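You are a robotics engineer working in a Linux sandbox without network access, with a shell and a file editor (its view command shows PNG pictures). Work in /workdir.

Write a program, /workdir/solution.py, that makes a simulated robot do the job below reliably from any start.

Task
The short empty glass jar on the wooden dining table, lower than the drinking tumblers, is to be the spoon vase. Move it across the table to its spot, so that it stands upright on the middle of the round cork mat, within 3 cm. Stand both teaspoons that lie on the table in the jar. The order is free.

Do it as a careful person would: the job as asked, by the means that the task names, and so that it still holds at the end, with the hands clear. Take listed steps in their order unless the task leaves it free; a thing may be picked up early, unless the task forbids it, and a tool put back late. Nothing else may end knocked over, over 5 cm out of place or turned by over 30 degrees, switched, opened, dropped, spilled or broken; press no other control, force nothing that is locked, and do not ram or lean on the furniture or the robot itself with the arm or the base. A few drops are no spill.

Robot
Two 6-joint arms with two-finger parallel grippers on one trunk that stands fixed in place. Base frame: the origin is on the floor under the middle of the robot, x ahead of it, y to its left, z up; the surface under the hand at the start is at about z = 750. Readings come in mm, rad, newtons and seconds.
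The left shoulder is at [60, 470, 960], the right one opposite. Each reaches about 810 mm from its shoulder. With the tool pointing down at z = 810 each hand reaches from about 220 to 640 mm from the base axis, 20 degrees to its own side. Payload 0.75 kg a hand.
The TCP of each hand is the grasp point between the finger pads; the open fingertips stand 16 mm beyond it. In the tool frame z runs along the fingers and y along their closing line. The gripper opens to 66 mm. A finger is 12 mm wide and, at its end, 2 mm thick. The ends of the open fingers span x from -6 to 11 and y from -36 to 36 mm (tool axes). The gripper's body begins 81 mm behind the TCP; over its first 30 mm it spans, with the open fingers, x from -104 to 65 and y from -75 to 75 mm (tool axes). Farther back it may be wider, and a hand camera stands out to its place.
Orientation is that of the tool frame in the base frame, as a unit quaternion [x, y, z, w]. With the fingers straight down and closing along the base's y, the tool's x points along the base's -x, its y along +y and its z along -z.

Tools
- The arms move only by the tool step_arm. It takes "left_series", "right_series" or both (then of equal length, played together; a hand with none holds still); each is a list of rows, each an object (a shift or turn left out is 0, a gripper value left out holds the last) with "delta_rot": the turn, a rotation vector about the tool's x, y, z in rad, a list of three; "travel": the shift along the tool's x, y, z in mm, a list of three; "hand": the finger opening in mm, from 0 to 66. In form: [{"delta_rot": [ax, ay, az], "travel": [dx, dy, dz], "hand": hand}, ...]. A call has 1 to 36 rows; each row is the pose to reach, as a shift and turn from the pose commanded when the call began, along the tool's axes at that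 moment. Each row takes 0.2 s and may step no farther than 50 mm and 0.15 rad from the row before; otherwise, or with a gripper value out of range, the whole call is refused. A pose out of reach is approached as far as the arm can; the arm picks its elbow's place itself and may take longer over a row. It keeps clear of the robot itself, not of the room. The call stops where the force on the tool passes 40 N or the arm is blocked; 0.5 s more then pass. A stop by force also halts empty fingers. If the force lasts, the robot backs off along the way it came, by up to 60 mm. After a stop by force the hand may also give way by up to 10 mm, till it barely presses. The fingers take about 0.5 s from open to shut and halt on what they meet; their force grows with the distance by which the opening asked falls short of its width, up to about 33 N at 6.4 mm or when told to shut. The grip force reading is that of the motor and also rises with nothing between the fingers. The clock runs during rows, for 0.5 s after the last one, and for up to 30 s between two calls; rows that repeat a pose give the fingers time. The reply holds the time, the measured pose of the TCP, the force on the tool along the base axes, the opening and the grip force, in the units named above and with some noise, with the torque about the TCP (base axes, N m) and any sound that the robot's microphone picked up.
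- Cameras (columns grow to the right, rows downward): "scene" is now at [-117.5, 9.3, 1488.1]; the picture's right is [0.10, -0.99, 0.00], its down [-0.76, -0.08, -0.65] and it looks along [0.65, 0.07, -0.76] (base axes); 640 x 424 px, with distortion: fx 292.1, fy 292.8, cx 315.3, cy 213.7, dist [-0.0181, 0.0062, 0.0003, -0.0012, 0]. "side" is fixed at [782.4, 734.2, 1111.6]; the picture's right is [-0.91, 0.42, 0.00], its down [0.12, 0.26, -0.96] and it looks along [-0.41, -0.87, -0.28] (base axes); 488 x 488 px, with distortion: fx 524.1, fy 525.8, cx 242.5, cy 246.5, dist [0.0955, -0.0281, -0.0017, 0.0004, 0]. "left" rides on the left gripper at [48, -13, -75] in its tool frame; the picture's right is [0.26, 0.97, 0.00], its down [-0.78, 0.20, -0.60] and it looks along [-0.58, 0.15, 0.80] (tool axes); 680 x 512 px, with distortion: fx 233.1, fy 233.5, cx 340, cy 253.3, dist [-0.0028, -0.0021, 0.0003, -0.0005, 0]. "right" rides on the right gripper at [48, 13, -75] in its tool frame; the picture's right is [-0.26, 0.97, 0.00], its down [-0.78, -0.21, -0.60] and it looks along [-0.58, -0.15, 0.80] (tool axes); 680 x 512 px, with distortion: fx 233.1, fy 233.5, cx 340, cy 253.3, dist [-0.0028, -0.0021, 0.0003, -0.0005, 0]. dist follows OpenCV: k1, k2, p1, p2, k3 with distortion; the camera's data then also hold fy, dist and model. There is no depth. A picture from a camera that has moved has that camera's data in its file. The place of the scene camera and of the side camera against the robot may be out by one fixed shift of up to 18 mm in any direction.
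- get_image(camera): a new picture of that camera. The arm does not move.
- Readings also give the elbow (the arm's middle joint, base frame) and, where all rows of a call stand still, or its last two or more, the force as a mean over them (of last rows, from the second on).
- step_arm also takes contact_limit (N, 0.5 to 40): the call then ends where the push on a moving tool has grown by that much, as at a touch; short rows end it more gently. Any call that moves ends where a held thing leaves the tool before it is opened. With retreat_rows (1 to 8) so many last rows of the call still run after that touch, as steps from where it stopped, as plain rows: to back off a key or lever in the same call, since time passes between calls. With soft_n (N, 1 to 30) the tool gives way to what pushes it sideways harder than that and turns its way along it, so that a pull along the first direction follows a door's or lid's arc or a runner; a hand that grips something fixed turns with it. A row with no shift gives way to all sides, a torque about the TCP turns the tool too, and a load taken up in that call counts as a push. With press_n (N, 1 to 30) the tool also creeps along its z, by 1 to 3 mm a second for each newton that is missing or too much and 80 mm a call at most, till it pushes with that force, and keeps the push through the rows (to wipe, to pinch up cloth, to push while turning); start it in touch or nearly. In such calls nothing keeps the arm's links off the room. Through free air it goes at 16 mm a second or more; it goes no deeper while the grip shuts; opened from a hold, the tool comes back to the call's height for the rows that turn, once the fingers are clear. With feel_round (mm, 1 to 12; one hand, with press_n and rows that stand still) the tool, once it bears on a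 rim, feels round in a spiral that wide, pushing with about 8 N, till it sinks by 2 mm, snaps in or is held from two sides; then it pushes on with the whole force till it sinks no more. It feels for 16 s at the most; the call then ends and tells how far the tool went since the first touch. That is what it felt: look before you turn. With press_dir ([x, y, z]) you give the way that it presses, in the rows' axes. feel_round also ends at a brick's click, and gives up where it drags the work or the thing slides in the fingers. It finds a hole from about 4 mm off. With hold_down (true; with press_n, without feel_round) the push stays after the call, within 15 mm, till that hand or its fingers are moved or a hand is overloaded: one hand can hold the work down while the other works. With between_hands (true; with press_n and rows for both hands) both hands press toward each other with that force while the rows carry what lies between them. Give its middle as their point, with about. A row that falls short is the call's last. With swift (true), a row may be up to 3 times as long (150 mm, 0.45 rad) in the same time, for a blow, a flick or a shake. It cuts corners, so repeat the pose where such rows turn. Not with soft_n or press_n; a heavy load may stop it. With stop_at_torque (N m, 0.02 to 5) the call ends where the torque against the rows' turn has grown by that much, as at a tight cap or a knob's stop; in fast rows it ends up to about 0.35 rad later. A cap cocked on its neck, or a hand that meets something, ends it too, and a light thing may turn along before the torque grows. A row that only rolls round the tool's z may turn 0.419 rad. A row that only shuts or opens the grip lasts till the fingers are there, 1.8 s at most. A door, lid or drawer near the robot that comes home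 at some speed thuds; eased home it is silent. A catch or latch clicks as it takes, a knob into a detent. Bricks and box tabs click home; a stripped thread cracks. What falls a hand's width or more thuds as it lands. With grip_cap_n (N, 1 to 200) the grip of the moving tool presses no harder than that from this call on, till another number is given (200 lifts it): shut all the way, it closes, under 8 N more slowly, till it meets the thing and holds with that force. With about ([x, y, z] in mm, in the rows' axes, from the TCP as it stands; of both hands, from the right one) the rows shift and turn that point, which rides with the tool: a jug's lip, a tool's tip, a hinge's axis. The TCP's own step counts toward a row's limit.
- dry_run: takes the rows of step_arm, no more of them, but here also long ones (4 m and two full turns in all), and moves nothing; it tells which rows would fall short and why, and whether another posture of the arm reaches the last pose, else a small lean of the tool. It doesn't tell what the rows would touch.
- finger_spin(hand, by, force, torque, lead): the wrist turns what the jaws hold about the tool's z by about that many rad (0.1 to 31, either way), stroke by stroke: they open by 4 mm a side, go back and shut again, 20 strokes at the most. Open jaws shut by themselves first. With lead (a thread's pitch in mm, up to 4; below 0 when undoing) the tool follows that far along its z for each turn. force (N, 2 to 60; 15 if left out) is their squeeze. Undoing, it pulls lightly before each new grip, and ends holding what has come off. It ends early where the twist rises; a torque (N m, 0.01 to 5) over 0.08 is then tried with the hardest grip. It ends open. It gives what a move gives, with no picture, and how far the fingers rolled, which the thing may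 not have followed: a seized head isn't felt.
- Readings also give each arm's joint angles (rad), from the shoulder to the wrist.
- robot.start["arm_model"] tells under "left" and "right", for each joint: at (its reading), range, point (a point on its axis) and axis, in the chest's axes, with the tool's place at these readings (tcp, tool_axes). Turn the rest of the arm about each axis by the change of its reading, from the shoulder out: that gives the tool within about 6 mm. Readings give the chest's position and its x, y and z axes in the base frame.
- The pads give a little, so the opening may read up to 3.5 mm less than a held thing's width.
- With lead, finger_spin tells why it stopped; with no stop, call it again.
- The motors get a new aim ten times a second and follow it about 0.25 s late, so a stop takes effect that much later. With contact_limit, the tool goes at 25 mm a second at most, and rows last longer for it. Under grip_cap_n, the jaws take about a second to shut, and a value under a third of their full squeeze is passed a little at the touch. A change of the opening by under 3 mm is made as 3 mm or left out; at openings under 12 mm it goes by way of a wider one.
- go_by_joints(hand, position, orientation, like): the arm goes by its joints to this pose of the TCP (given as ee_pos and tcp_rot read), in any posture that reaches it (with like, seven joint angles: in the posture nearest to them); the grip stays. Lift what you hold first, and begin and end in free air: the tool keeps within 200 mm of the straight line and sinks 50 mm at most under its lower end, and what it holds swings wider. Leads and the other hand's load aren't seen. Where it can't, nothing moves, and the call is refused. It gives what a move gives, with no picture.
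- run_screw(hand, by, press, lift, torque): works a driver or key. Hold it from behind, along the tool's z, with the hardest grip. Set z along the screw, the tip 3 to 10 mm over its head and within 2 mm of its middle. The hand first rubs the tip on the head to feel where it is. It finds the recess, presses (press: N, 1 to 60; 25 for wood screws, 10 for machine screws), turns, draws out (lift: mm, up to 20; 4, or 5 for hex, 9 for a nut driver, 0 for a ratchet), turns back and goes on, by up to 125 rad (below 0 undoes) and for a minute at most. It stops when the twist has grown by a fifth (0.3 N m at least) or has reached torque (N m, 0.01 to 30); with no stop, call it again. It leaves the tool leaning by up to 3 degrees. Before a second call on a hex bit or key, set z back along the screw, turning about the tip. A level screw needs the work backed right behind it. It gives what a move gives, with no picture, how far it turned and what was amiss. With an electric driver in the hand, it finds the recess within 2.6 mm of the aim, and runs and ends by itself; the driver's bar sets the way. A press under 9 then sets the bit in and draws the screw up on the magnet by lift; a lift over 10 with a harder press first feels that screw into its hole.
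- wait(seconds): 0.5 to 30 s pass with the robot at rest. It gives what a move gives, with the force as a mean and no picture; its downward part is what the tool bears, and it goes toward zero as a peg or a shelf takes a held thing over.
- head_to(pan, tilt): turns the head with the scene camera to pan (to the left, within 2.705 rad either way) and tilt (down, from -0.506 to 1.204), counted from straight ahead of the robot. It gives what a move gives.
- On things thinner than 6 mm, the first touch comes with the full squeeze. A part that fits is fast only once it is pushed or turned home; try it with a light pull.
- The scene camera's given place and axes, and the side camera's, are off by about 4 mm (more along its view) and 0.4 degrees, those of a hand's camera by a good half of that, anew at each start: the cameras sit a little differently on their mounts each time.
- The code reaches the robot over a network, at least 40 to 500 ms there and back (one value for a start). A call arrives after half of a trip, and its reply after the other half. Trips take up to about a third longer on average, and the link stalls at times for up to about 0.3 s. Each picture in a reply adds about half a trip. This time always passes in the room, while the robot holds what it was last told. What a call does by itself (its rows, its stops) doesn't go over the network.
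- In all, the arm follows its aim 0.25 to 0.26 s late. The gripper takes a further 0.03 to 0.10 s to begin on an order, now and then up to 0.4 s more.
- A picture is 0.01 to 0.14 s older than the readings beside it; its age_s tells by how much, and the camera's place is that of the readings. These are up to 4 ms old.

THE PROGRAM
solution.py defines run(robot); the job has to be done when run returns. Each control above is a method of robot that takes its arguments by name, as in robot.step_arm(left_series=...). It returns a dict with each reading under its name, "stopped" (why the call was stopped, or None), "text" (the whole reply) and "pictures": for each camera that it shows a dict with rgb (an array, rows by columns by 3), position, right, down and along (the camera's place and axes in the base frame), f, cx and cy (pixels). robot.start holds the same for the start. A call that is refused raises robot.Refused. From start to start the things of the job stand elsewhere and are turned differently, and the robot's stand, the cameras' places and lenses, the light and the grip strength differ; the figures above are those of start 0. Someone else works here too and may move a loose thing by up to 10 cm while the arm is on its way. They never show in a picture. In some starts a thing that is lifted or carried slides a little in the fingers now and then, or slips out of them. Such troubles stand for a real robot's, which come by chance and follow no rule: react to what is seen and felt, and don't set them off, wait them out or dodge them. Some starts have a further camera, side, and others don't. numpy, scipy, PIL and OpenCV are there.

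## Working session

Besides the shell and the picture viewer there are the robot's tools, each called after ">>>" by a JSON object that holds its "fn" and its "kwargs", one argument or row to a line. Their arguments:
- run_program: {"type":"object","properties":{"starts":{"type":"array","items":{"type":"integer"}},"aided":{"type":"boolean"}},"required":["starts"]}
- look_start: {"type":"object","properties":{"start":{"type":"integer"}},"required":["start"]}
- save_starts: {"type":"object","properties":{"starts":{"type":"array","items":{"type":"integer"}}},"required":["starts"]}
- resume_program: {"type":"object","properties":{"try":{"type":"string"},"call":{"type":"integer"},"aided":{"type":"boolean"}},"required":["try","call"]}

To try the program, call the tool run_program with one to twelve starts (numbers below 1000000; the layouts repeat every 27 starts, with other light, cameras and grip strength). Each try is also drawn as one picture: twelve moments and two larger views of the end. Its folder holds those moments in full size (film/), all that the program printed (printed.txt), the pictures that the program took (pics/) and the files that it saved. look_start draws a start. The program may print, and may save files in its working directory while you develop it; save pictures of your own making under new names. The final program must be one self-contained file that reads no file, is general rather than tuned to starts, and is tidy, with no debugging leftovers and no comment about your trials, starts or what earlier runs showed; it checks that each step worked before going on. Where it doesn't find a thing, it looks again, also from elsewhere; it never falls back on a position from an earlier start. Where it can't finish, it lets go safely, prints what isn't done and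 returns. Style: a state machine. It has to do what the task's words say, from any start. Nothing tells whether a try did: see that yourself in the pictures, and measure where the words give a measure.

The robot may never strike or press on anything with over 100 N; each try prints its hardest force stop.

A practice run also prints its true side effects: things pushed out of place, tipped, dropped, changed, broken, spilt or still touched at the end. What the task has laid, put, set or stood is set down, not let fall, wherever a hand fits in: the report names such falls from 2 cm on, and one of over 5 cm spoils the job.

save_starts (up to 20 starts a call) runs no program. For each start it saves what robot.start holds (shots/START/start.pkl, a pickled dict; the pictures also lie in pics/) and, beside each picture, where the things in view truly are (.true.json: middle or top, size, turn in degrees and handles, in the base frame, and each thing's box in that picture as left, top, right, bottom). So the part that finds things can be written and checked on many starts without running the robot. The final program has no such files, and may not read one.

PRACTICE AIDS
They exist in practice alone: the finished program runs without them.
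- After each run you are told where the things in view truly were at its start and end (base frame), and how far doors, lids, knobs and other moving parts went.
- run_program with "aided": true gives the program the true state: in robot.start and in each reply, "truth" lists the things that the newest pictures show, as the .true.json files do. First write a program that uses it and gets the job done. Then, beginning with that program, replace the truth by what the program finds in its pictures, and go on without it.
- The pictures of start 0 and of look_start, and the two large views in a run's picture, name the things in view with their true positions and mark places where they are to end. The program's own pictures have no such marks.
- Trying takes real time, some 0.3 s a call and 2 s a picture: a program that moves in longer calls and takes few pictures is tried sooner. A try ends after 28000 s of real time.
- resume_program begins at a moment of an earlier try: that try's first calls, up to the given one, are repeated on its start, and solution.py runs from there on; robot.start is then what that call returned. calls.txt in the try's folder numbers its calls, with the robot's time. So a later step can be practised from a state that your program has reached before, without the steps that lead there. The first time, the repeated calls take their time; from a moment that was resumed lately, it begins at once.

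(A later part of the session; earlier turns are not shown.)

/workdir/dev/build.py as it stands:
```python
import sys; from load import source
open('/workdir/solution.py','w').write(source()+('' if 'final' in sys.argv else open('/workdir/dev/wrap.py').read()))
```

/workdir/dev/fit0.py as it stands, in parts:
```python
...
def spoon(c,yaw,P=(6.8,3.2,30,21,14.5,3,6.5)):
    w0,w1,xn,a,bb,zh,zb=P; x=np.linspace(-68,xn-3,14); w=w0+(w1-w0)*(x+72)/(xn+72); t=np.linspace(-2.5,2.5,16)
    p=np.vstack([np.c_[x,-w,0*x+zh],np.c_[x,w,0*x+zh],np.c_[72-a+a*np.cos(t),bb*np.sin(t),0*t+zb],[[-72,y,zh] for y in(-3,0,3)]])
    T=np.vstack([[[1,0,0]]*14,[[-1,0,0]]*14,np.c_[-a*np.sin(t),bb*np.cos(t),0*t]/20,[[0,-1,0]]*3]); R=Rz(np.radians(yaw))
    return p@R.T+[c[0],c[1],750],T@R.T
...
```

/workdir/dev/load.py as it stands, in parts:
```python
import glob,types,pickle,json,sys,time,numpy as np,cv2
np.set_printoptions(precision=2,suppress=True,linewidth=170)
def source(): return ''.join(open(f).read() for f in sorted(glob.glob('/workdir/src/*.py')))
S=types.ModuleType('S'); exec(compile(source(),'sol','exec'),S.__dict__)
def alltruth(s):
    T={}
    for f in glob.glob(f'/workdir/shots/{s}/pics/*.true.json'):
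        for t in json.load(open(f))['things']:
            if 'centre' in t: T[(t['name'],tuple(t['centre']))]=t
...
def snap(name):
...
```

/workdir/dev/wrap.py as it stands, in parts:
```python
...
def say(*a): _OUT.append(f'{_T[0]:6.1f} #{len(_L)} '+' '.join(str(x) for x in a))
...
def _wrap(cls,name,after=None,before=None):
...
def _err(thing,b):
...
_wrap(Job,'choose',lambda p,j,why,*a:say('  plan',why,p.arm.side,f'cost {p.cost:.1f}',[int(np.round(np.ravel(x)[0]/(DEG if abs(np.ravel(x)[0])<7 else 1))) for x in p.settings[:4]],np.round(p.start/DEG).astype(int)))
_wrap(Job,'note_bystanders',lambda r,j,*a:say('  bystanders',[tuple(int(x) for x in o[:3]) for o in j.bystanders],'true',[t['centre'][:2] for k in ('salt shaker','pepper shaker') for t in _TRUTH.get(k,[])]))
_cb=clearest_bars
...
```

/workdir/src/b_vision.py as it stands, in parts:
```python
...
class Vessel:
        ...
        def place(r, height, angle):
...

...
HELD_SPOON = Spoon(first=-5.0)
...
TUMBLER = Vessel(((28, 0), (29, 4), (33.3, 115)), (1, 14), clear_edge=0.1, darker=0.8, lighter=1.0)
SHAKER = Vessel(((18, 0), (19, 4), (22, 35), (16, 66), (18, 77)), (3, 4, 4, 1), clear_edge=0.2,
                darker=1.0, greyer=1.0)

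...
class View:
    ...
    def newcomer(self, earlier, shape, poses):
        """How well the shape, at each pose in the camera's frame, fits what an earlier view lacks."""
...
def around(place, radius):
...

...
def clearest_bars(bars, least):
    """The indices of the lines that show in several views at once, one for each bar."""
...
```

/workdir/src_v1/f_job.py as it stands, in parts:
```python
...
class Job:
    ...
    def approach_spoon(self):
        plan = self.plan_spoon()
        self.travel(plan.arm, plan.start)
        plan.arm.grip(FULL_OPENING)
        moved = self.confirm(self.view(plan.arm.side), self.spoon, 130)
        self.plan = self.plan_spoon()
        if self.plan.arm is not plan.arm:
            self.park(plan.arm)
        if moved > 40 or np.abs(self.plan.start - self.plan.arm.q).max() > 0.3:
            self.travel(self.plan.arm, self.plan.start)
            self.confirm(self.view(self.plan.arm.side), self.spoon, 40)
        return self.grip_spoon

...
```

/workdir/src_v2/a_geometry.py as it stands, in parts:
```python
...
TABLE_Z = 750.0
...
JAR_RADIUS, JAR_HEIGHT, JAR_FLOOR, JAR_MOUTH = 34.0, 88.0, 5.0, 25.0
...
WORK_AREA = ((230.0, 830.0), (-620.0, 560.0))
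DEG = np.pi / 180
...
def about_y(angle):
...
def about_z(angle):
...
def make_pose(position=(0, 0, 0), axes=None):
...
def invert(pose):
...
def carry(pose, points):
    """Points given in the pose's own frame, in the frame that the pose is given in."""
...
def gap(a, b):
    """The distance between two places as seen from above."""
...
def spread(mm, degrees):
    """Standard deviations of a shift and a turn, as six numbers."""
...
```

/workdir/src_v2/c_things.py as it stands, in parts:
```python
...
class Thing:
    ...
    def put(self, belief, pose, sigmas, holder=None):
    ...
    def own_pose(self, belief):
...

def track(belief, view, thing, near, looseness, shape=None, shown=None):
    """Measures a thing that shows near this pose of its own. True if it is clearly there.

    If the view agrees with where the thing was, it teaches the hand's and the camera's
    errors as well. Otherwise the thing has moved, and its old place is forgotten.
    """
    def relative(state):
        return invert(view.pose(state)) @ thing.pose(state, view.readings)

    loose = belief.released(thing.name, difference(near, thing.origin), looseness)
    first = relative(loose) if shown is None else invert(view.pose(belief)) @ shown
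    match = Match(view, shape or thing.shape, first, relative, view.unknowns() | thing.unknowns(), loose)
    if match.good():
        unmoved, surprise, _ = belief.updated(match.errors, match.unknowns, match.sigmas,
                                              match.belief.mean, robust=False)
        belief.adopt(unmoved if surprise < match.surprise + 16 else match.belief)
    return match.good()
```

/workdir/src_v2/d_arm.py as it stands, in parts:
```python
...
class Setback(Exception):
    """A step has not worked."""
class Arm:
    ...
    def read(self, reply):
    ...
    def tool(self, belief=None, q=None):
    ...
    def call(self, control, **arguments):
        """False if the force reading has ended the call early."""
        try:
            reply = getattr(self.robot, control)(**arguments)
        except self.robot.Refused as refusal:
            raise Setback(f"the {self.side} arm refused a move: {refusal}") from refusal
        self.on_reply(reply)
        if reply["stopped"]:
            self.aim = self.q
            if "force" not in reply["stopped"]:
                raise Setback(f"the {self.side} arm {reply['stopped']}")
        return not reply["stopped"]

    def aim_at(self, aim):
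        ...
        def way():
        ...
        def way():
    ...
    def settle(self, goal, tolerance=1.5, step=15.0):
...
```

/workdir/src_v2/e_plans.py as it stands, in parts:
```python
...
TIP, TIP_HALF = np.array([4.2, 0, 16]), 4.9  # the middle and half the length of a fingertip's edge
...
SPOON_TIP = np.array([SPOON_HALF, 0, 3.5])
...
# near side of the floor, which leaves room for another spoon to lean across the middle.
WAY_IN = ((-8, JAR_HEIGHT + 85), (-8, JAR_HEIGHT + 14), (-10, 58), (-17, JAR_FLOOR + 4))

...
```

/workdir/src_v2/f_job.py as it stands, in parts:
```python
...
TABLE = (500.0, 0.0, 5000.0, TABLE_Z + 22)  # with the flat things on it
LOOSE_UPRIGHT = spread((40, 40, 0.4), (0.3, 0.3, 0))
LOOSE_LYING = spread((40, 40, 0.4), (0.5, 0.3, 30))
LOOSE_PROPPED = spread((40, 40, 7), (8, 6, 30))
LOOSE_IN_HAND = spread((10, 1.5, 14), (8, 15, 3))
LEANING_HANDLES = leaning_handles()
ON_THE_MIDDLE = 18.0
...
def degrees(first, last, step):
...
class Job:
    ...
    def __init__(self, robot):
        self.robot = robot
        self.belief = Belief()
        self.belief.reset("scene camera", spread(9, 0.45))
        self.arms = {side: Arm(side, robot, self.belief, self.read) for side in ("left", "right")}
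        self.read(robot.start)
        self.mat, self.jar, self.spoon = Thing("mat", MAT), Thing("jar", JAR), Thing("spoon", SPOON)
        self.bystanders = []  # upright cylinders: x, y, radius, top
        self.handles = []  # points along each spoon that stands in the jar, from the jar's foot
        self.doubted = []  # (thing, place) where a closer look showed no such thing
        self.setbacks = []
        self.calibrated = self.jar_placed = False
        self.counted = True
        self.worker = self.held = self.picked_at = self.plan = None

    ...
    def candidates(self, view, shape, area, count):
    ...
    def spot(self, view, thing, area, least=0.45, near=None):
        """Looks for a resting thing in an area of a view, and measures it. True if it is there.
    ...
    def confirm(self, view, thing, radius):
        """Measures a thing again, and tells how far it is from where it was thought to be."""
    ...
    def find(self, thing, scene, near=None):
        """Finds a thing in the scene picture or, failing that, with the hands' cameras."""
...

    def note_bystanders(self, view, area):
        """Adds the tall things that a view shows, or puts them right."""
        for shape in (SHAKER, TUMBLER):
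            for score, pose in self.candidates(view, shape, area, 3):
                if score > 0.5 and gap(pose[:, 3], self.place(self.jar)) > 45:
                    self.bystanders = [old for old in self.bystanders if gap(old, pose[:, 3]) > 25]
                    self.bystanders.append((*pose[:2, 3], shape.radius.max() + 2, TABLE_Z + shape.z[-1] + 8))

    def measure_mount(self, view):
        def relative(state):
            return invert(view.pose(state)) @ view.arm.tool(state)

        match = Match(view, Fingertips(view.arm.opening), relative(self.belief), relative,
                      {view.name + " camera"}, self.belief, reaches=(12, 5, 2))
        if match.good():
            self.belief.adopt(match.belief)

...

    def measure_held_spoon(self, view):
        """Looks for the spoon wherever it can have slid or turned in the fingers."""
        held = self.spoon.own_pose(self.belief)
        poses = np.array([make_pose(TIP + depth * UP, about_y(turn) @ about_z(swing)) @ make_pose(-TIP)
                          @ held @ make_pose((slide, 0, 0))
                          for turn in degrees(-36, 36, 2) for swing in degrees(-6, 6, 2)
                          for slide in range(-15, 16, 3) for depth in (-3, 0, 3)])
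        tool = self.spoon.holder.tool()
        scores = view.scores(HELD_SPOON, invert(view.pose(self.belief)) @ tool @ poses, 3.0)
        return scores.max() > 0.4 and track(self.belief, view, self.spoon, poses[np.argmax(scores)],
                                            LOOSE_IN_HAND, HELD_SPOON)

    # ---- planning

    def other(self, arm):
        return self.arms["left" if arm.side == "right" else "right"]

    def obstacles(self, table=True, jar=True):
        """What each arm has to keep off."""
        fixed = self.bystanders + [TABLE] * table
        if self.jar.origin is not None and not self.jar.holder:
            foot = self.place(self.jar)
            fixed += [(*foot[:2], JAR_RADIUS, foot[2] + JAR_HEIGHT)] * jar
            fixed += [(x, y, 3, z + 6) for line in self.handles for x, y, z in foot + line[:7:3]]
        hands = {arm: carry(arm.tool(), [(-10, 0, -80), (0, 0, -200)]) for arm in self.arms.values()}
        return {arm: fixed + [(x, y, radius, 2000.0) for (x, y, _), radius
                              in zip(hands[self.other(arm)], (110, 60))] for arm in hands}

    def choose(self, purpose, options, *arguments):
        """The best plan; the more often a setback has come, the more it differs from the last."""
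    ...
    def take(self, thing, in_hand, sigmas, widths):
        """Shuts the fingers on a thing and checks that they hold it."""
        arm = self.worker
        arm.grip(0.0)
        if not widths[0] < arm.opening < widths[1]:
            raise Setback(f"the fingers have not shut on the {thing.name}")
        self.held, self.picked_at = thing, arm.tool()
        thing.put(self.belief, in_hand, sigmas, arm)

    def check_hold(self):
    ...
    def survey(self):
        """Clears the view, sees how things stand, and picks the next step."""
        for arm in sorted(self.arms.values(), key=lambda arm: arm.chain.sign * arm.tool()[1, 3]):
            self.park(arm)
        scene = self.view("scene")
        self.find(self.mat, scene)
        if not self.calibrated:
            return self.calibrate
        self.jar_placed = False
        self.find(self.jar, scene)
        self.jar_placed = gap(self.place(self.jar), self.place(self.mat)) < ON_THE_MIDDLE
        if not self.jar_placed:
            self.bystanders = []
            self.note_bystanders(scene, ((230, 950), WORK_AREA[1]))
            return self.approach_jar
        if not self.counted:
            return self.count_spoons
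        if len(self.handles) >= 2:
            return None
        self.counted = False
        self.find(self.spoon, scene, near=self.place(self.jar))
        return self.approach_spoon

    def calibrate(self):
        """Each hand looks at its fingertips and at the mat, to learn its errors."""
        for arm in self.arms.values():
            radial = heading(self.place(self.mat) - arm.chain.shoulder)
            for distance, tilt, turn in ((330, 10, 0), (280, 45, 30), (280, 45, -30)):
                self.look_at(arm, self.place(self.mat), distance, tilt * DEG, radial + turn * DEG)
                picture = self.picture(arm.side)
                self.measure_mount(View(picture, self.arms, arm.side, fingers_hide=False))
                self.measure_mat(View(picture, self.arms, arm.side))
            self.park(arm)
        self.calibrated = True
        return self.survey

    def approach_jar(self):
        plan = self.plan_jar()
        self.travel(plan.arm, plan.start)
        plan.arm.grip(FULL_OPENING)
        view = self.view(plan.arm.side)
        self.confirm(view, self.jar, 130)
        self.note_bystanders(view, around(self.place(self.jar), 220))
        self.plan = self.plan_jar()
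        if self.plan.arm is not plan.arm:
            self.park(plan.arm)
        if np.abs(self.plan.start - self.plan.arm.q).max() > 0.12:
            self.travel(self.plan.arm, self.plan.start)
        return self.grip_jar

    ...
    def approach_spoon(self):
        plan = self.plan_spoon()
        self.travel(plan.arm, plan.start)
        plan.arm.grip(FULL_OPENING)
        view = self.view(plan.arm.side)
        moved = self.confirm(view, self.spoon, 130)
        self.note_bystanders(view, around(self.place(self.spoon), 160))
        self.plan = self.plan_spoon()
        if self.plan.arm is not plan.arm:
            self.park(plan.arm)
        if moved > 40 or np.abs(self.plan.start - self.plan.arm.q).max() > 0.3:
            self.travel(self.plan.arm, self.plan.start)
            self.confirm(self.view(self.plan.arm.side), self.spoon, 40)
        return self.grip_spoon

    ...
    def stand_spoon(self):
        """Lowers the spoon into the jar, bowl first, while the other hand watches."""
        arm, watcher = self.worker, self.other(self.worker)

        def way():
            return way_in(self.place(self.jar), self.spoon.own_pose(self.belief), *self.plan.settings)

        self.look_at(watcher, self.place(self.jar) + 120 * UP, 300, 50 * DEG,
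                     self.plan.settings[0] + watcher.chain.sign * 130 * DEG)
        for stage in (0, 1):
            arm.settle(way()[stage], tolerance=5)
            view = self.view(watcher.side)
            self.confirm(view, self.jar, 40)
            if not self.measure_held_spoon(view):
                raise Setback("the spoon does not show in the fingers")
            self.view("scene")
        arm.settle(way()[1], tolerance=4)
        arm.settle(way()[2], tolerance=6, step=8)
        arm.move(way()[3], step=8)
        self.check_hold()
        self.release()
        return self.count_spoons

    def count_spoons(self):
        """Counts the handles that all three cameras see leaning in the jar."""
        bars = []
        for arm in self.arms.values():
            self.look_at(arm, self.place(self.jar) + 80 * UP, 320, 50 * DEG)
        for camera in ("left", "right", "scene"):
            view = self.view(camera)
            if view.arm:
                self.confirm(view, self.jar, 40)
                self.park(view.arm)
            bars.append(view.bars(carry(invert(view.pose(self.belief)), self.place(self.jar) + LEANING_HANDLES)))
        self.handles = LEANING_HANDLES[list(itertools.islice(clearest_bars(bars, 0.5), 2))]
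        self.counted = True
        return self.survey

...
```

View /workdir/v/a.jpg

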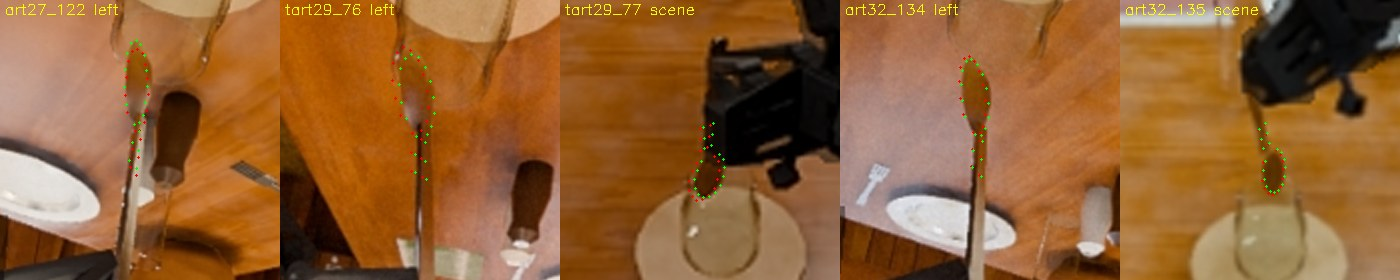

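```bash
cd /workdir && python3 - <<'E'
def sub(p,pairs):
    s=open(p).read()
    for a,b in pairs:
        assert s.count(a)==1,(p,a,s.count(a))
        s=s.replace(a,b)
    open(p,'w').write(s)
def cut(p,a,b,new):
    s=open(p).read(); i=s.index(a); k=s.index(b,i); open(p,'w').write(s[:i]+new+s[k:])
sub('src/b_vision.py',[("darker=1.0, greyer=1.0","darker=1.0, greyer=2.0")])
sub('src/c_things.py',[("looseness, shape=None, shown=None)","looseness, shown=None)"),("shape or thing.shape","thing.shape")])
sub('src/d_arm.py',[('''        return not reply["stopped"]
''','''        if "would meet" in reply["text"]:
            self.aim = self.q
            raise Setback(f"the {self.side} arm comes too close to the robot itself")
        return not reply["stopped"]
''')])
sub('src/e_plans.py',[("WAY_IN = ((-8, JAR_HEIGHT + 85), (-8, JAR_HEIGHT + 14), (-10, 58), (-17, JAR_FLOOR + 4))",
 "WAY_IN = ((-50, JAR_HEIGHT + 100), (-8, JAR_HEIGHT + 28), (-10, 58), (-17, JAR_FLOOR + 4))")])
p='src/f_job.py'
sub(p,[("LOOSE_UPRIGHT = spread","PLATFORM = (-19830.0, 0.0, 20000.0, 850.0)  # the robot's own, up to x = 170\nLOOSE_UPRIGHT = spread"),
("LOOSE_IN_HAND = spread((10, 1.5, 14), (8, 15, 3))\n",""),
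("self.bystanders + [TABLE] * table","self.bystanders + [PLATFORM] + [TABLE] * table"),
("        self.note_bystanders(view, around(self.place(self.jar), 220))\n",""),
("        self.note_bystanders(view, around(self.place(self.spoon), 160))\n",""),
("""        view = self.view(plan.arm.side)
        self.confirm(view, self.jar, 130)""","        self.confirm(self.view(plan.arm.side), self.jar, 130)"),
("""        view = self.view(plan.arm.side)
        moved = self.confirm(view, self.spoon, 130)""","        moved = self.confirm(self.view(plan.arm.side), self.spoon, 130)"),
("self.worker = self.held = self.picked_at = self.plan = None","self.worker = self.held = self.picked_at = self.plan = self.scene = None"),
("clearest_bars(bars, 0.5), 2))]","clearest_bars(bars, 0.45), min(self.offered, 2)))]"),
("        self.counted = True\n        self.worker","        self.offered = 0  # how often a spoon has been brought to the jar\n        self.counted = True\n        self.worker"),
])
cut(p,"    def note_bystanders","    def measure_mount",'''    def find_bystanders(self, scene):
        """The tall things on the table, as upright cylinders."""
        found = [(*self.place(self.jar)[:2], 0, 0)]
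        for shape in (SHAKER, TUMBLER):
            for score, pose in self.candidates(scene, shape, ((230, 950), WORK_AREA[1]), 3):
                if score > 0.55 and min(gap(pose[:, 3], other) for other in found) > 48:
                    found.append((*pose[:2, 3], shape.radius.max() + 2, TABLE_Z + shape.z[-1] + 8))
        return found[1:]

''')
cut(p,"    def measure_held_spoon","    # ---- planning",'''    def measure_held_spoon(self, backgrounds):
        """Sees how the spoon has turned or slid in the fingers, against views taken without it."""
        arm, held = self.worker, self.spoon.own_pose(self.belief)
        changes = np.array(list(itertools.product(degrees(-39, 39, 1.5), degrees(-9, 9, 1.5), range(-24, 25, 3))))
        poses = np.array([make_pose(TIP, about_y(turn) @ about_z(swing)) @ make_pose(-TIP) @ held
                          @ make_pose((slide, 0, 0)) for turn, swing, slide in changes])
        fits = 0
        for earlier in backgrounds:
            view = self.view(earlier.name)
            fits += view.newcomer(earlier, HELD_SPOON, invert(view.pose(self.belief)) @ arm.tool() @ poses)
        best = np.argmax(fits - 0.16 * np.square(changes / (40 * DEG, 12 * DEG, 30)).sum(1))
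        if fits[best] < 0.3:
            raise Setback("the spoon does not show in the fingers")
        self.spoon.put(self.belief, poses[best], spread(2, 2), arm)
        return fits[best], changes[best]

''')
cut(p,'        scene = self.view("scene")\n        self.find(self.mat',"    def calibrate",'''        scene = self.scene = self.view("scene")
        self.find(self.mat, scene)
        if not self.calibrated:
            return self.calibrate
        self.jar_placed = False
        self.find(self.jar, scene)
        self.jar_placed = gap(self.place(self.jar), self.place(self.mat)) < ON_THE_MIDDLE
        self.bystanders = self.find_bystanders(scene)
        if not self.jar_placed:
            return self.approach_jar
        if not self.counted:
            return self.count_spoons
        if len(self.handles) == 2:
            if not self.spot(scene, self.spoon, WORK_AREA, least=0.62):
                return None
            self.handles = self.handles[:1]
        self.counted = False  # unless one is found, the jar needs another look
        self.find(self.spoon, scene, near=self.place(self.jar))
        self.counted = True
        return self.approach_spoon

''')
cut(p,"        for stage in (0, 1):","        arm.settle(way()[2]",'''        background = self.view(watcher.side)
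        self.confirm(background, self.jar, 40)
        self.offered, self.counted = self.offered + 1, False
        for _ in range(4):
            arm.settle(way()[1], tolerance=4)
            self.check_hold()
            self.measure_held_spoon((background, self.scene))
            tips = [carry(pose @ self.spoon.own_pose(self.belief), SPOON_TIP) for pose in (arm.tool(), way()[1])]
            if gap(*tips) < 4.5:
                break
        else:
            raise Setback("the spoon does not come over the jar's mouth")
''')
sub('dev/wrap.py',[("_wrap(Job,'note_bystanders',lambda r,j,*a:say('  bystanders',[tuple(int(x) for x in o[:3]) for o in j.bystanders]","_wrap(Job,'measure_held_spoon',lambda r,j,*a:say('  held',f'{r[0]:.2f}',r[1]*[57.3,57.3,1],_err(j.spoon,j.belief),'tip',carry(j.spoon.pose(j.belief),SPOON_TIP)-j.place(j.jar)))\n_wrap(Job,'find_bystanders',lambda r,j,*a:say('  bystanders',[tuple(int(x) for x in o[:3]) for o in r]")])
E
sed -n '/def stand_spoon/,/def let_go/p' src/f_job.py; python3 dev/build.py && cat dev/t_plan.py
```

```text
    def stand_spoon(self):
        """Lowers the spoon into the jar, bowl first, while the other hand watches."""
        arm, watcher = self.worker, self.other(self.worker)

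        def way():
            return way_in(self.place(self.jar), self.spoon.own_pose(self.belief), *self.plan.settings)

        self.look_at(watcher, self.place(self.jar) + 120 * UP, 300, 50 * DEG,
                     self.plan.settings[0] + watcher.chain.sign * 130 * DEG)
        background = self.view(watcher.side)
        self.confirm(background, self.jar, 40)
        self.offered, self.counted = self.offered + 1, False
        for _ in range(4):
            arm.settle(way()[1], tolerance=4)
            self.check_hold()
            self.measure_held_spoon((background, self.scene))
            tips = [carry(pose @ self.spoon.own_pose(self.belief), SPOON_TIP) for pose in (arm.tool(), way()[1])]
            if gap(*tips) < 4.5:
                break
        else:
            raise Setback("the spoon does not come over the jar's mouth")
        arm.settle(way()[2], tolerance=6, step=8)
        arm.move(way()[3], step=8)
        self.check_hold()
        self.release()
        return self.count_spoons

    def count_spoons(self):
        """Counts the handles that all three cameras see leaning in the jar."""
        bars = []
        for arm in self.arms.values():
            self.look_at(arm, self.place(self.jar) + 80 * UP, 320, 50 * DEG)
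        for camera in ("left", "right", "scene"):
            view = self.view(camera)
            if view.arm:
                self.confirm(view, self.jar, 40)
                self.park(view.arm)
            bars.append(view.bars(carry(invert(view.pose(self.belief)), self.place(self.jar) + LEANING_HANDLES)))
        self.handles = LEANING_HANDLES[list(itertools.islice(clearest_bars(bars, 0.45), min(self.offered, 2)))]
        self.counted = True
        return self.survey

    def let_go(self):
from load import *
class R:
    class Refused(Exception): pass
def setup(s):
    R.start=pickle.load(open(f'shots/{s}/start.pkl','rb')); T=alltruth(s); j=S.Job(R); b=j.belief
    for a in j.arms.values():
        a.q=min(a.courses([S.make_pose((250,-660*a.chain.sign,1000),S.tool_axes(-.6*a.chain.sign,0))]),key=lambda e:e[0])[1][0]
    g=lambda k:[t for t in T if k in t['name']]
    j.mat.put(b,P(g('triv')[0]),np.ones(6)); j.jar.put(b,P(g('jar')[0]),np.ones(6)); j.bystanders=[(*t['centre'][:2],24,835) for t in g('shaker')]
    return j,g
P=lambda t,z=750:S.make_pose([*t['centre'][:2],z],S.about_z(np.radians(t['yaw'])))
def show(f,n=2):
    try: p=f()
    except S.Setback as e: return None,' FAIL'
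    return p,f' {p.arm.side[0]} c{p.cost:.0f} '+' '.join(f'{np.ravel(x)[0]/(S.DEG if abs(np.ravel(x)[0])<7 else 1):.0f}' for x in p.settings[:n])
if __name__=='__main__':
  for s in range(int(sys.argv[1]),int(sys.argv[2])):
    j,g=setup(s); b=j.belief; t0=time.time()
    o=f'{s:2d} jar'+show(j.plan_jar)[1]; j.jar.put(b,P(g('triv')[0],762),np.ones(6))
    for t in sorted(g('spoon'),key=lambda t:S.gap(t['centre'],j.place(j.jar))):
        j.spoon.put(b,P(t),np.ones(6)); p,x=show(j.plan_spoon,4); o+=' | spoon'+x
        if p:
            q,x=show(lambda:j.choose('in',*j.ways_in(p.arm,S.invert(S.handle_grip(P(t),*p.settings[:3]))@P(t)))); o+=' in'+x
            j.handles=[np.linspace((48,0,133),(12,0,60),14)@S.about_z(q.settings[0]).T]
    print(o,f'{time.time()-t0:.1f}s')
```

```bash
cd /workdir && cat > dev/ed.py <<'E'
def sub(p,*pairs):
    p='/workdir/'+p; s=open(p).read()
    for a,b in pairs:
        assert s.count(a)==1,(p,a,s.count(a))
        s=s.replace(a,b)
    open(p,'w').write(s)
def cut(p,a,b,new):
    p='/workdir/'+p; s=open(p).read(); i=s.index(a); k=s.index(b,i); open(p,'w').write(s[:i]+new+s[k:])
E
python3 - <<'E'
import sys; sys.path.insert(0,'/workdir/dev')
from ed import *
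sub('src/f_job.py',("        self.offered, self.counted = self.offered + 1, False\n",""),
("""        arm = self.worker
        self.plan = self.choose("the jar's mouth\"""","""        arm = self.worker
        self.offered, self.counted = self.offered + 1, False
        self.plan = self.choose("the jar's mouth\""""),
("""        self.spoon.put(self.belief, poses[best], spread(2, 2), arm)
""","""        if abs(changes[best, 0]) > 16 * DEG:
            raise Setback("the spoon has turned in the fingers")
        self.spoon.put(self.belief, poses[best], spread(2, 2), arm)
"""))
E
python3 dev/build.py; (python3 dev/t_plan.py 0 14 > /tmp/a.txt & python3 dev/t_plan.py 14 27 > /tmp/b.txt; wait); cat /tmp/a.txt /tmp/b.txt
```

```text
 0 jar r c3 45 55 | spoon r c4 -52 -4 0 0 in r c2 19 12 | spoon l c12 -52 -16 0 0 in l c4 -43 8 1.3s
 1 jar r c2 38 32 | spoon r c4 -52 -4 0 0 in r c2 20 12 | spoon l c15 -52 24 0 6 in l c10 -32 4 1.2s
 2 jar r c1 24 34 | spoon r c3 -52 -8 0 0 in r c1 50 12 | spoon l c9 -52 0 180 0 in l c4 -28 8 2.1s
 3 jar r c2 24 52 | spoon r c6 -52 -4 0 0 in r c1 37 12 | spoon l c6 -52 0 0 0 in l c4 -38 8 1.5s
 4 jar r c1 24 43 | spoon r c3 -52 0 0 0 in r c2 30 12 | spoon l c5 -52 0 0 0 in l c4 -36 8 1.5s
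 5 jar r c1 31 16 | spoon r c3 -52 -4 0 0 in r c2 36 12 | spoon l c5 -52 -4 0 0 in l c3 -30 8 0.9s
 6 jar r c2 24 47 | spoon l c4 -52 16 0 0 in l c3 -83 12 | spoon r c7 -52 20 0 0 in r c5 -3 12 4.8s
 7 jar r c6 45 65 | spoon l c3 -52 0 0 0 in l c2 -28 12 | spoon r c5 -52 0 0 0 in r c4 36 8 1.7s
 8 jar r c1 31 26 | spoon r c4 -52 -4 0 0 in r c2 33 12 | spoon l c10 -52 -16 0 0 in l c3 -28 8 1.2s
 9 jar r c2 31 46 | spoon r c3 -52 -4 0 0 in r c2 30 12 | spoon l c7 -52 20 0 0 in l c4 -28 8 0.8s
10 jar r c1 24 43 | spoon l c4 -52 16 0 0 in l c3 -82 12 | spoon r c8 -52 24 0 0 in r c5 -3 12 1.5s
11 jar r c1 31 28 | spoon r c4 -52 0 0 0 in r c2 22 12 | spoon l c7 -52 12 0 0 in l c5 -23 8 1.2s
12 jar r c2 24 50 | spoon l c4 -52 -8 0 0 in l c2 -56 12 | spoon r c6 -52 8 0 0 in r c5 26 8 2.9s
13 jar r c2 31 50 | spoon r c3 -52 -4 0 0 in r c2 31 12 | spoon l c5 -52 0 0 0 in l c4 -28 8 1.2s
14 jar r c1 31 14 | spoon l c4 -52 -8 0 0 in l c2 -36 12 | spoon r c4 -52 0 0 0 in r c3 24 8 1.0s
15 jar r c1 31 39 | spoon r c3 -52 -4 0 0 in r c2 37 12 | spoon l c5 -52 0 0 0 in l c3 -29 8 0.9s
16 jar r c2 31 55 | spoon l c3 -52 0 0 0 in l c2 -37 12 | spoon r c5 -52 -8 0 0 in r c3 35 8 0.9s
17 jar r c1 31 43 | spoon r c3 -52 -4 0 0 in r c2 31 12 | spoon l c5 -52 -8 0 0 in l c3 -29 8 0.8s
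18 jar r c2 31 49 | spoon l c3 -52 -4 0 0 in l c2 -35 12 | spoon r c5 -52 0 0 0 in r c4 33 8 1.4s
19 jar r c3 38 58 | spoon l c11 -52 -8 0 0 in l c7 -45 4 | spoon r c5 -52 -4 0 0 in r c3 17 8 1.9s
20 jar r c6 45 64 | spoon r c28 -52 -32 0 6 in r c13 44 16 | spoon l c6 -52 -8 0 0 in l c3 -23 8 1.6s
21 jar r c1 24 36 | spoon r c3 -52 0 0 0 in r c2 35 12 | spoon l c7 -52 16 0 0 in l c4 -19 8 1.2s
22 jar r c2 24 52 | spoon l c4 -52 -8 0 0 in l c1 -57 12 | spoon r c6 -52 -4 0 0 in r c4 24 8 2.2s
23 jar r c1 24 40 | spoon r c3 -52 -4 0 0 in r c1 37 12 | spoon l c6 -52 16 0 0 in l c4 -16 8 1.2s
24 jar r c1 24 18 | spoon l c6 -52 -12 0 0 in l c2 -53 12 | spoon r c5 -52 0 0 0 in r c4 28 8 1.2s
25 jar r c1 24 50 | spoon r c3 -52 -4 0 0 in r c1 35 12 | spoon l c5 -52 0 0 0 in l c4 -35 8 1.5s
26 jar r c1 24 31 | spoon r c3 -52 -8 0 0 in r c1 53 12 | spoon l c6 -52 0 0 0 in l c5 -29 8 2.7s
```

>>> {"fn": "run_program", "kwargs": {
  "starts": [27,29,30,33,46,47],
  "aided": true
}}

```text
start 27: the program ran to its end; ended at 284 s after 133 calls; force stops 0; side effects: none; picture: runs/012_start27/film.png
truly, at the start (base frame, mm): empty jelly jar middle [579.0, -223.0, 794.0], turned 29.0 degrees; cork trivet middle [616.0, -47.0, 756.0], turned 16.0 degrees; teaspoon middle [595.0, 241.0, 753.0], turned 110.0 degrees; teaspoon middle [452.0, -275.0, 753.0], turned -54.0 degrees; napkin middle [360.0, -550.0, 752.0], its own corners [[436.0, -627.0, 751.0], [437.0, -620.0, 752.0], [431.0, -622.0, 753.0], [430.0, -623.0, 754.0]], 26% lying open; fork middle [500.0, -530.0, 752.0], turned 90.0 degrees; salt shaker middle [720.0, -270.0, 792.0], turned 90.0 degrees
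truly, at the end (base frame, mm): empty jelly jar middle [619.0, -47.0, 806.0], turned 10.0 degrees; cork trivet middle [616.0, -47.0, 756.0], turned 16.0 degrees; teaspoon middle [619.0, -55.0, 830.0], turned 115.0 degrees; teaspoon middle [630.0, -48.0, 830.0], turned -151.0 degrees; napkin middle [360.0, -550.0, 752.0], its own corners [[436.0, -627.0, 751.0], [437.0, -620.0, 752.0], [431.0, -622.0, 753.0], [430.0, -623.0, 754.0]], 26% lying open; fork middle [500.0, -530.0, 752.0], turned 90.0 degrees
The jar is on the mat, with both teaspoons.

start 29: the program ran to its end; ended at 275 s after 124 calls; force stops 0; side effects: none; picture: runs/012_start29/film.png
truly, at the start (base frame, mm): empty jelly jar middle [468.0, -442.0, 794.0], turned -74.0 degrees; cork trivet middle [436.0, -15.0, 756.0], turned 168.0 degrees; teaspoon middle [407.0, 240.0, 753.0], turned -32.0 degrees; window stand middle [3260.0, 2450.0, 390.0], turned 0.0 degrees; teaspoon middle [386.0, -208.0, 753.0], turned 157.0 degrees; salt shaker middle [518.0, -320.0, 792.0], turned 90.0 degrees; napkin middle [410.0, -600.0, 752.0], its own corners [[486.0, -677.0, 751.0], [487.0, -670.0, 752.0], [481.0, -672.0, 753.0], [480.0, -673.0, 754.0]], 26% lying open; pepper shaker middle [518.0, -260.0, 792.0], turned 90.0 degrees; fork middle [550.0, -580.0, 752.0], turned 90.0 degrees
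truly, at the end (base frame, mm): empty jelly jar middle [436.0, -15.0, 806.0], turned -52.0 degrees; cork trivet middle [436.0, -15.0, 756.0], turned 168.0 degrees; teaspoon middle [435.0, -24.0, 830.0], turned 124.0 degrees; teaspoon middle [445.0, -13.0, 829.0], turned -133.0 degrees; napkin middle [410.0, -600.0, 752.0], its own corners [[486.0, -677.0, 751.0], [487.0, -670.0, 752.0], [481.0, -672.0, 753.0], [480.0, -673.0, 754.0]], 26% lying open; fork middle [550.0, -580.0, 752.0], turned 90.0 degrees
The jar is on the mat, with both teaspoons.

start 30: the program ran to its end; ended at 279 s after 127 calls; force stops 0; side effects: none; picture: runs/012_start30/film.png
truly, at the start (base frame, mm): empty jelly jar middle [375.0, -340.0, 794.0], turned 89.0 degrees; cork trivet middle [415.0, -65.0, 756.0], turned 106.0 degrees; teaspoon middle [364.0, 140.0, 753.0], turned -35.0 degrees; teaspoon middle [367.0, -190.0, 753.0], turned 180.0 degrees; salt shaker middle [567.0, -270.0, 792.0], turned 90.0 degrees; pepper shaker middle [567.0, -210.0, 792.0], turned 90.0 degrees; napkin middle [410.0, -550.0, 752.0], its own corners [[486.0, -627.0, 751.0], [487.0, -620.0, 752.0], [481.0, -622.0, 753.0], [480.0, -623.0, 754.0]], 26% lying open
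truly, at the end (base frame, mm): empty jelly jar middle [417.0, -66.0, 806.0], turned 85.0 degrees; cork trivet middle [415.0, -65.0, 756.0], turned 106.0 degrees; teaspoon middle [427.0, -68.0, 829.0], turned 135.0 degrees; window stand middle [3260.0, 2500.0, 390.0], turned 0.0 degrees; teaspoon middle [419.0, -57.0, 830.0], turned -133.0 degrees; napkin middle [410.0, -550.0, 752.0], its own corners [[486.0, -627.0, 751.0], [487.0, -620.0, 752.0], [481.0, -622.0, 753.0], [480.0, -623.0, 754.0]], 26% lying open; fork middle [550.0, -530.0, 752.0], turned 90.0 degrees
The jar is on the mat, with both teaspoons.

start 33: the program ran to its end; ended at 350 s after 140 calls; force stops 1, the hardest at 54 N; side effects: none; picture: runs/012_start33/film.png
truly, at the start (base frame, mm): empty jelly jar middle [388.0, -371.0, 794.0], turned 97.0 degrees; cork trivet middle [409.0, -119.0, 756.0], turned 83.0 degrees; teaspoon middle [489.0, 21.0, 753.0], turned -10.0 degrees; teaspoon middle [427.0, -281.0, 753.0], turned -19.0 degrees; salt shaker middle [600.0, -352.0, 792.0], turned 90.0 degrees; pepper shaker middle [600.0, -292.0, 792.0], turned 90.0 degrees; napkin middle [360.0, -600.0, 752.0], its own corners [[436.0, -677.0, 751.0], [437.0, -670.0, 752.0], [431.0, -672.0, 753.0], [430.0, -673.0, 754.0]], 26% lying open; fork middle [500.0, -580.0, 752.0], turned 90.0 degrees
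truly, at the end (base frame, mm): empty jelly jar middle [410.0, -118.0, 806.0], turned 82.0 degrees; cork trivet middle [409.0, -119.0, 756.0], turned 82.0 degrees; teaspoon middle [414.0, -126.0, 829.0], turned 90.0 degrees; teaspoon middle [416.0, -110.0, 830.0], turned -169.0 degrees; napkin middle [360.0, -600.0, 752.0], its own corners [[436.0, -677.0, 751.0], [437.0, -670.0, 752.0], [431.0, -672.0, 753.0], [430.0, -673.0, 754.0]], 26% lying open; fork middle [500.0, -580.0, 752.0], turned 90.0 degrees
Setback: the jar does not show where it was.
The jar is on the mat, with both teaspoons.

start 46: the program ran to its end; ended at 292 s after 135 calls; force stops 0; side effects: none; picture: runs/012_start46/film.png
truly, at the start (base frame, mm): empty jelly jar middle [473.0, -377.0, 794.0], turned -166.0 degrees; cork trivet middle [610.0, -80.0, 756.0], turned -80.0 degrees; teaspoon middle [508.0, 132.0, 753.0], turned -146.0 degrees; window stand middle [3210.0, 2500.0, 390.0], turned 0.0 degrees; teaspoon middle [337.0, -178.0, 753.0], turned 10.0 degrees; napkin middle [360.0, -550.0, 752.0], its own corners [[436.0, -627.0, 751.0], [437.0, -620.0, 752.0], [431.0, -622.0, 753.0], [430.0, -623.0, 754.0]], 26% lying open
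truly, at the end (base frame, mm): empty jelly jar middle [609.0, -79.0, 806.0], turned 157.0 degrees; cork trivet middle [610.0, -80.0, 756.0], turned -80.0 degrees; teaspoon middle [617.0, -83.0, 829.0], turned 125.0 degrees; window stand middle [3210.0, 2500.0, 390.0], turned 0.0 degrees; teaspoon middle [610.0, -70.0, 830.0], turned -137.0 degrees; napkin middle [360.0, -550.0, 752.0], its own corners [[436.0, -627.0, 751.0], [437.0, -620.0, 752.0], [431.0, -622.0, 753.0], [430.0, -623.0, 754.0]], 26% lying open; fork middle [500.0, -530.0, 752.0], turned 90.0 degrees
Setback: the jar does not show where it was.
The jar is on the mat, with both teaspoons.

start 47: the program ran to its end; ended at 305 s after 127 calls; force stops 0; side effects: none; picture: runs/012_start47/film.png
truly, at the start (base frame, mm): empty jelly jar middle [498.0, -316.0, 794.0], turned 117.0 degrees; cork trivet middle [575.0, 29.0, 756.0], turned 54.0 degrees; teaspoon middle [569.0, 350.0, 753.0], turned 163.0 degrees; window stand middle [3260.0, 2550.0, 390.0], turned 0.0 degrees; teaspoon middle [618.0, -154.0, 753.0], turned -167.0 degrees; napkin middle [410.0, -500.0, 752.0], its own corners [[486.0, -577.0, 751.0], [487.0, -570.0, 752.0], [481.0, -572.0, 753.0], [480.0, -573.0, 754.0]], 26% lying open
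truly, at the end (base frame, mm): empty jelly jar middle [577.0, 28.0, 806.0], turned 82.0 degrees; cork trivet middle [575.0, 29.0, 756.0], turned 54.0 degrees; teaspoon middle [582.0, 25.0, 830.0], turned 161.0 degrees; window stand middle [3260.0, 2550.0, 390.0], turned 0.0 degrees; teaspoon middle [587.0, 33.0, 830.0], turned -121.0 degrees; napkin middle [410.0, -500.0, 752.0], its own corners [[486.0, -577.0, 751.0], [487.0, -570.0, 752.0], [481.0, -572.0, 753.0], [480.0, -573.0, 754.0]], 26% lying open; fork middle [550.0, -480.0, 752.0], turned 90.0 degrees
The jar is on the mat, with both teaspoons.
```

```bash
cd /workdir; grep -h -E "held|bars|bystanders|touch|STOPPED|SETBACK|MOVED" runs/012*/log.txt | grep -v "bystanders" | sed 's/  */ /g; s/\[ /[/g; s/true.*//' | cut -c1-135
```

```text
 104.3 #47 touch True [-0.8 -0.6 -1.1]
 146.1 #65 touch True [-0.5 -0.1 -1.2]
 166.3 #74 held 0.42 [0. -3. 0.] at [624.7 -48.5 945.2] err [-1.3 -1.5 2.2] tip [-6.4 -8.3 112.8]
 168.4 #77 held 0.42 [0. 1.5 3. ] at [623.2 -45.6 941.9] err [-1.8 -1.6 -1.1] tip [-10.9 0.9 109.6]
 170.4 #80 held 0.35 [0. 0. 0.] at [624.8 -45.6 949.3] err [-1.2 -1.6 -0.7] tip [-7.9 -1.4 116.8]
 201.7 #93 bars 0.92 1.00 0.79 [37. 13. 127.] 0.31 0.46 0.19 [-20. -31. 137.] 0.19 0.10 0.11 [32. -4. 136.] 
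 228.5 #106 touch True [-1.5 1.1 -1.8]
 246.9 #115 held 0.67 [0. -3. 0.] at [616.3 -52.6 947.9] err [-1.7 -4.6 3.9] tip [-11.7 0.9 114.6]
 249.0 #118 held 0.61 [0. 0. 0.] at [619.8 -50.7 947.4] err [-1.2 -3.7 2.4] tip [-4.9 5.8 114. ]
 282.1 #132 bars 1.00 0.71 1.00 [10. -37. 129.] 0.76 0.79 0.56 [36. 15. 130.] 0.40 0.14 0.26 [31. -8. 137.] 
 100.2 #43 touch True [-0.2 -0.2 -6.6]
 137.0 #61 touch True [-1.6 -0.5 -1.7]
 155.4 #70 held 0.95 [0. -1.5 0. ] at [440.4 -8.9 951.2] err [-0.6 2.1 3.2] tip [-0.9 -7.8 118.6]
 187.1 #83 bars 1.00 1.00 1.00 [29. 34. 122.] 0.09 0.42 0.21 [-36. -18. 131.] 0.04 0.43 0.00 [-17. -37. 131.] 
 219.8 #98 touch True [-0.4 -0.7 -2. ]
 238.9 #106 held 0.67 [-4.5 0. -6. ] at [439.3 -18. 952.5] err [-0.7 3. 1.5] tip [0.2 -1.3 118.6]
 241.8 #110 held 0.73 [0. -1.5 0. ] at [436.3 -15.6 948. ] err [-0.7 2.4 1. ] tip [-8.7 2.9 114.8]
 273.3 #123 bars 1.00 1.00 1.00 [33. 26. 128.] 0.90 0.63 0.78 [15. -37. 134.] 0.21 0.15 0.26 [-13. 41. 125.] 
 93.3 #44 touch True [-1.7 0.7 -3.2]
 134.8 #64 touch True [-0.9 0.3 -0.5]
 153.2 #72 held 0.56 [-1.5 1.5 0. ] at [420.2 -72.5 948.4] err [-3.8 -2.5 0.4] tip [-1.7 6.3 115.5]
 182.0 #85 bars 0.96 0.79 1.00 [35. -26. 127.] 0.09 0.20 0.18 [-32. -21. 127.] 0.29 0.06 0.01 [34. -2. 135.] 
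 228.2 #104 touch True [-0.5 -1.1 -1.4]
 247.2 #113 held 0.44 [0. 1.5 0. ] at [414.1 -66.3 949.6] err [-3.9 0.7 1.6] tip [-8.6 -2.3 116.2]
 277.6 #126 bars 1.00 1.00 1.00 [23. 30. 132.] 0.77 0.75 0.78 [28. -26. 130.] 0.15 0.55 0.00 [-34. -16. 135.] 
 80.0 #29 SETBACK the jar does not show where it was
 92.5 #35 track scene jar True q0.97 v1.00 MOVED at [324.8 -318.6 794. ] err [-2.2 -3.6 0. ] 
 138.3 #59 touch True [-1. -1. -2.3]
 188.6 #80 touch True [-0.8 0.4 -2.3]
 206.1 #88 held 1.09 [-1.5 1.5 0. ] at [411.3 -130.7 947. ] err [-1.7 -4.7 -0. ] tip [2. 4.9 114.1]
 243.2 #101 bars 0.92 0.65 0.93 [5. -44. 125.] 0.08 0.06 0.61 [-36. 16. 133.] 0.20 0.22 0.00 [-25. -24. 136.] 
 286.1 #114 touch True [-0.9 -2.4 -1.9]
 287.2 #115 STOPPED stopped in row 1 (right hand): the force on the tool passed its limit at 54 N (the readings are from after the
 312.4 #125 held 0.36 [0. -1.5 3. ] at [411.4 -124. 946.2] err [-1.6 -5. -0.8] tip [-8. -2.6 112.9]
 347.8 #139 bars 0.72 0.98 0.99 [37. 13. 127.] 0.52 0.90 0.85 [3. -42. 128.] 0.12 0.29 0.07 [30. -13. 138.] 
 74.2 #29 SETBACK the jar does not show where it was
 85.3 #35 track scene jar True q1.00 v1.00 MOVED at [436.3 -295.6 794. ] err [-5.7 0.4 0. ] 
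 122.9 #57 touch True [1.4 -1.4 -2.7]
 164.5 #76 touch True [-1.4 -0.4 -0.5]
 183.6 #86 held 0.66 [0. -1.5 3. ] at [604.6 -82.9 943.4] err [-4.4 -2.9 -0.6] tip [-7.7 5.2 110.1]
 214.0 #99 bars 1.00 0.74 1.00 [22. -38. 123.] 0.57 0.00 0.00 [0. -39. 135.] 0.28 0.18 0.02 [35. 21. 131.] 
 242.1 #113 touch True [-0.6 -1.3 0.2]
 260.4 #121 held 0.35 [0. -1.5 -3. ] at [606.5 -82.4 951. ] err [-4.5 -1.4 2. ] tip [-6.3 -6.1 117.6]
 290.1 #134 bars 0.99 0.67 0.93 [28. -34. 124.] 0.56 0.72 0.71 [25. 29. 136.] 0.32 0.17 0.13 [31. -3. 138.] 
 114.6 #48 touch True [-0.9 -0. 0.7]
 163.1 #69 touch True [-1.6 -0.2 -1. ]
 182.8 #79 held 0.61 [0. 0. 0.] at [582.1 34.7 945.8] err [-3.9 0.7 1.8] tip [-4.7 -6. 114.7]
 218.3 #92 bars 1.00 1.00 0.99 [31. 25. 127.] 0.12 0.29 0.26 [-17. -28. 136.] 0.00 0.32 0.00 [-37. -13. 133.] 
 244.7 #104 touch True [0.6 -0.3 -0. ]
 267.7 #113 held 0.34 [0. 1.5 3. ] at [573.8 27.2 946.1] err [-4.2 -2.8 -1.9] tip [-7.6 6.3 112.8]
 302.8 #126 bars 0.95 1.00 0.99 [27. 29. 127.] 0.78 0.63 0.71 [32. -14. 136.] 0.32 0.00 0.21 [35. 10. 131.] 
```

```bash
cd /workdir && for s in 33 46; do grep -B7 -A3 -E "STOPPED|SETBACK" runs/012_start$s/log.txt | sed 's/  */ /g; s/\[ /[/g' | cut -c1-160; echo; done
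```

```text
 73.2 #24 STATE grip_jar
 75.6 #25 grip right 66.0 66.0
 77.5 #26 move r [371 -393 930] miss [-1.9 0.1 -2.7] rot0.6 lag [-3 1 -3 -10 3 7] w66.0
 77.5 #27 search right jar 0.67@386,-374 0.20@415,-352 0.18@368,-392
 77.5 #27 track right jar True q0.88 v1.00 at [386. -374.1 794.1] err [-2. -3.1 0.1] 
 80.0 #28 move r [380 -381 883] miss [-1.1 -0.4 -2. ] rot0.4 lag [-6 0 -7 -1 11 -3] w66.0
 80.0 #29 search right jar 0.17@386,-364 0.17@363,-389 0.14@361,-392
 80.0 #29 SETBACK the jar does not show where it was
 80.0 #29 STATE let_go
 84.1 #31 grip right 66.0 66.0
 85.7 #32 move r [371 -388 910] miss [1. 0.1 1.9] rot0.5 lag [7 31 13 -6 -4 5] w66.0
--
 279.8 #109 move r [369 -266 790] miss [-0.3 0.1 -0.5] rot0.2 lag [-5 -1 -4 8 3 -12] w40.0
 279.8 #110 track right spoon True q1.00 v0.64 at [425.9 -286.2 753.5] err [-1.1 -5.2 0.5] yaw -0.6 
 282.2 #111 move r [368 -265 774] miss [0.6 -0.6 -0.2] rot0.3 lag [-5 -3 -2 14 2 -17] w40.0
 283.5 #112 move r [369 -265 769] miss [0.2 -0.9 0.9] rot0.5 lag [2 2 9 -3 10 4] w40.0
 284.8 #113 move r [370 -263 768] miss [-0.6 -2.8 -2.8] rot0.5 lag [7 -5 -1 -5 11 3] w40.6
 286.1 #114 move r [370 -263 767] miss [-0.9 -2.4 -3.9] rot0.9 lag [11 -15 -2 2 12 10] w40.9
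 286.1 #114 touch True [-0.9 -2.4 -1.9]
 287.2 #115 STOPPED stopped in row 1 (right hand): the force on the tool passed its limit at 54 N (the readings are from after the
 288.9 #116 grip right 0.0 13.6
 291.0 #117 move r [369 -265 841] miss [-0.2 -0.9 -2.7] rot0.8 lag [0 25 12 -10 -2 17] w13.6
 291.0 #117 STATE carry_spoon

 68.8 #24 STATE grip_jar
 70.5 #25 grip right 66.0 65.9
 72.3 #26 move r [445 -412 919] miss [0.1 -0.3 -0.1] rot0.3 lag [-2 -1 14 -4 4 -2] w65.9
 72.3 #27 search right jar 0.71@467,-378 0.22@486,-360 0.20@438,-407
 72.3 #27 track right jar True q0.90 v0.85 at [467.3 -376.7 794.1] err [-5.7 0.3 0.1] 
 74.2 #28 move r [459 -392 877] miss [-0.7 0.4 0.2] rot0.2 lag [-3 3 8 -11 7 8] w65.9
 74.2 #29 search right jar 0.16@469,-373 0.12@449,-391 0.11@435,-401
 74.2 #29 SETBACK the jar does not show where it was
 74.2 #29 STATE let_go
 77.2 #31 grip right 66.0 65.9
 78.5 #32 move r [452 -406 905] miss [0.2 0.8 0.1] rot0.5 lag [5 30 12 -6 -8 2] w65.9
```

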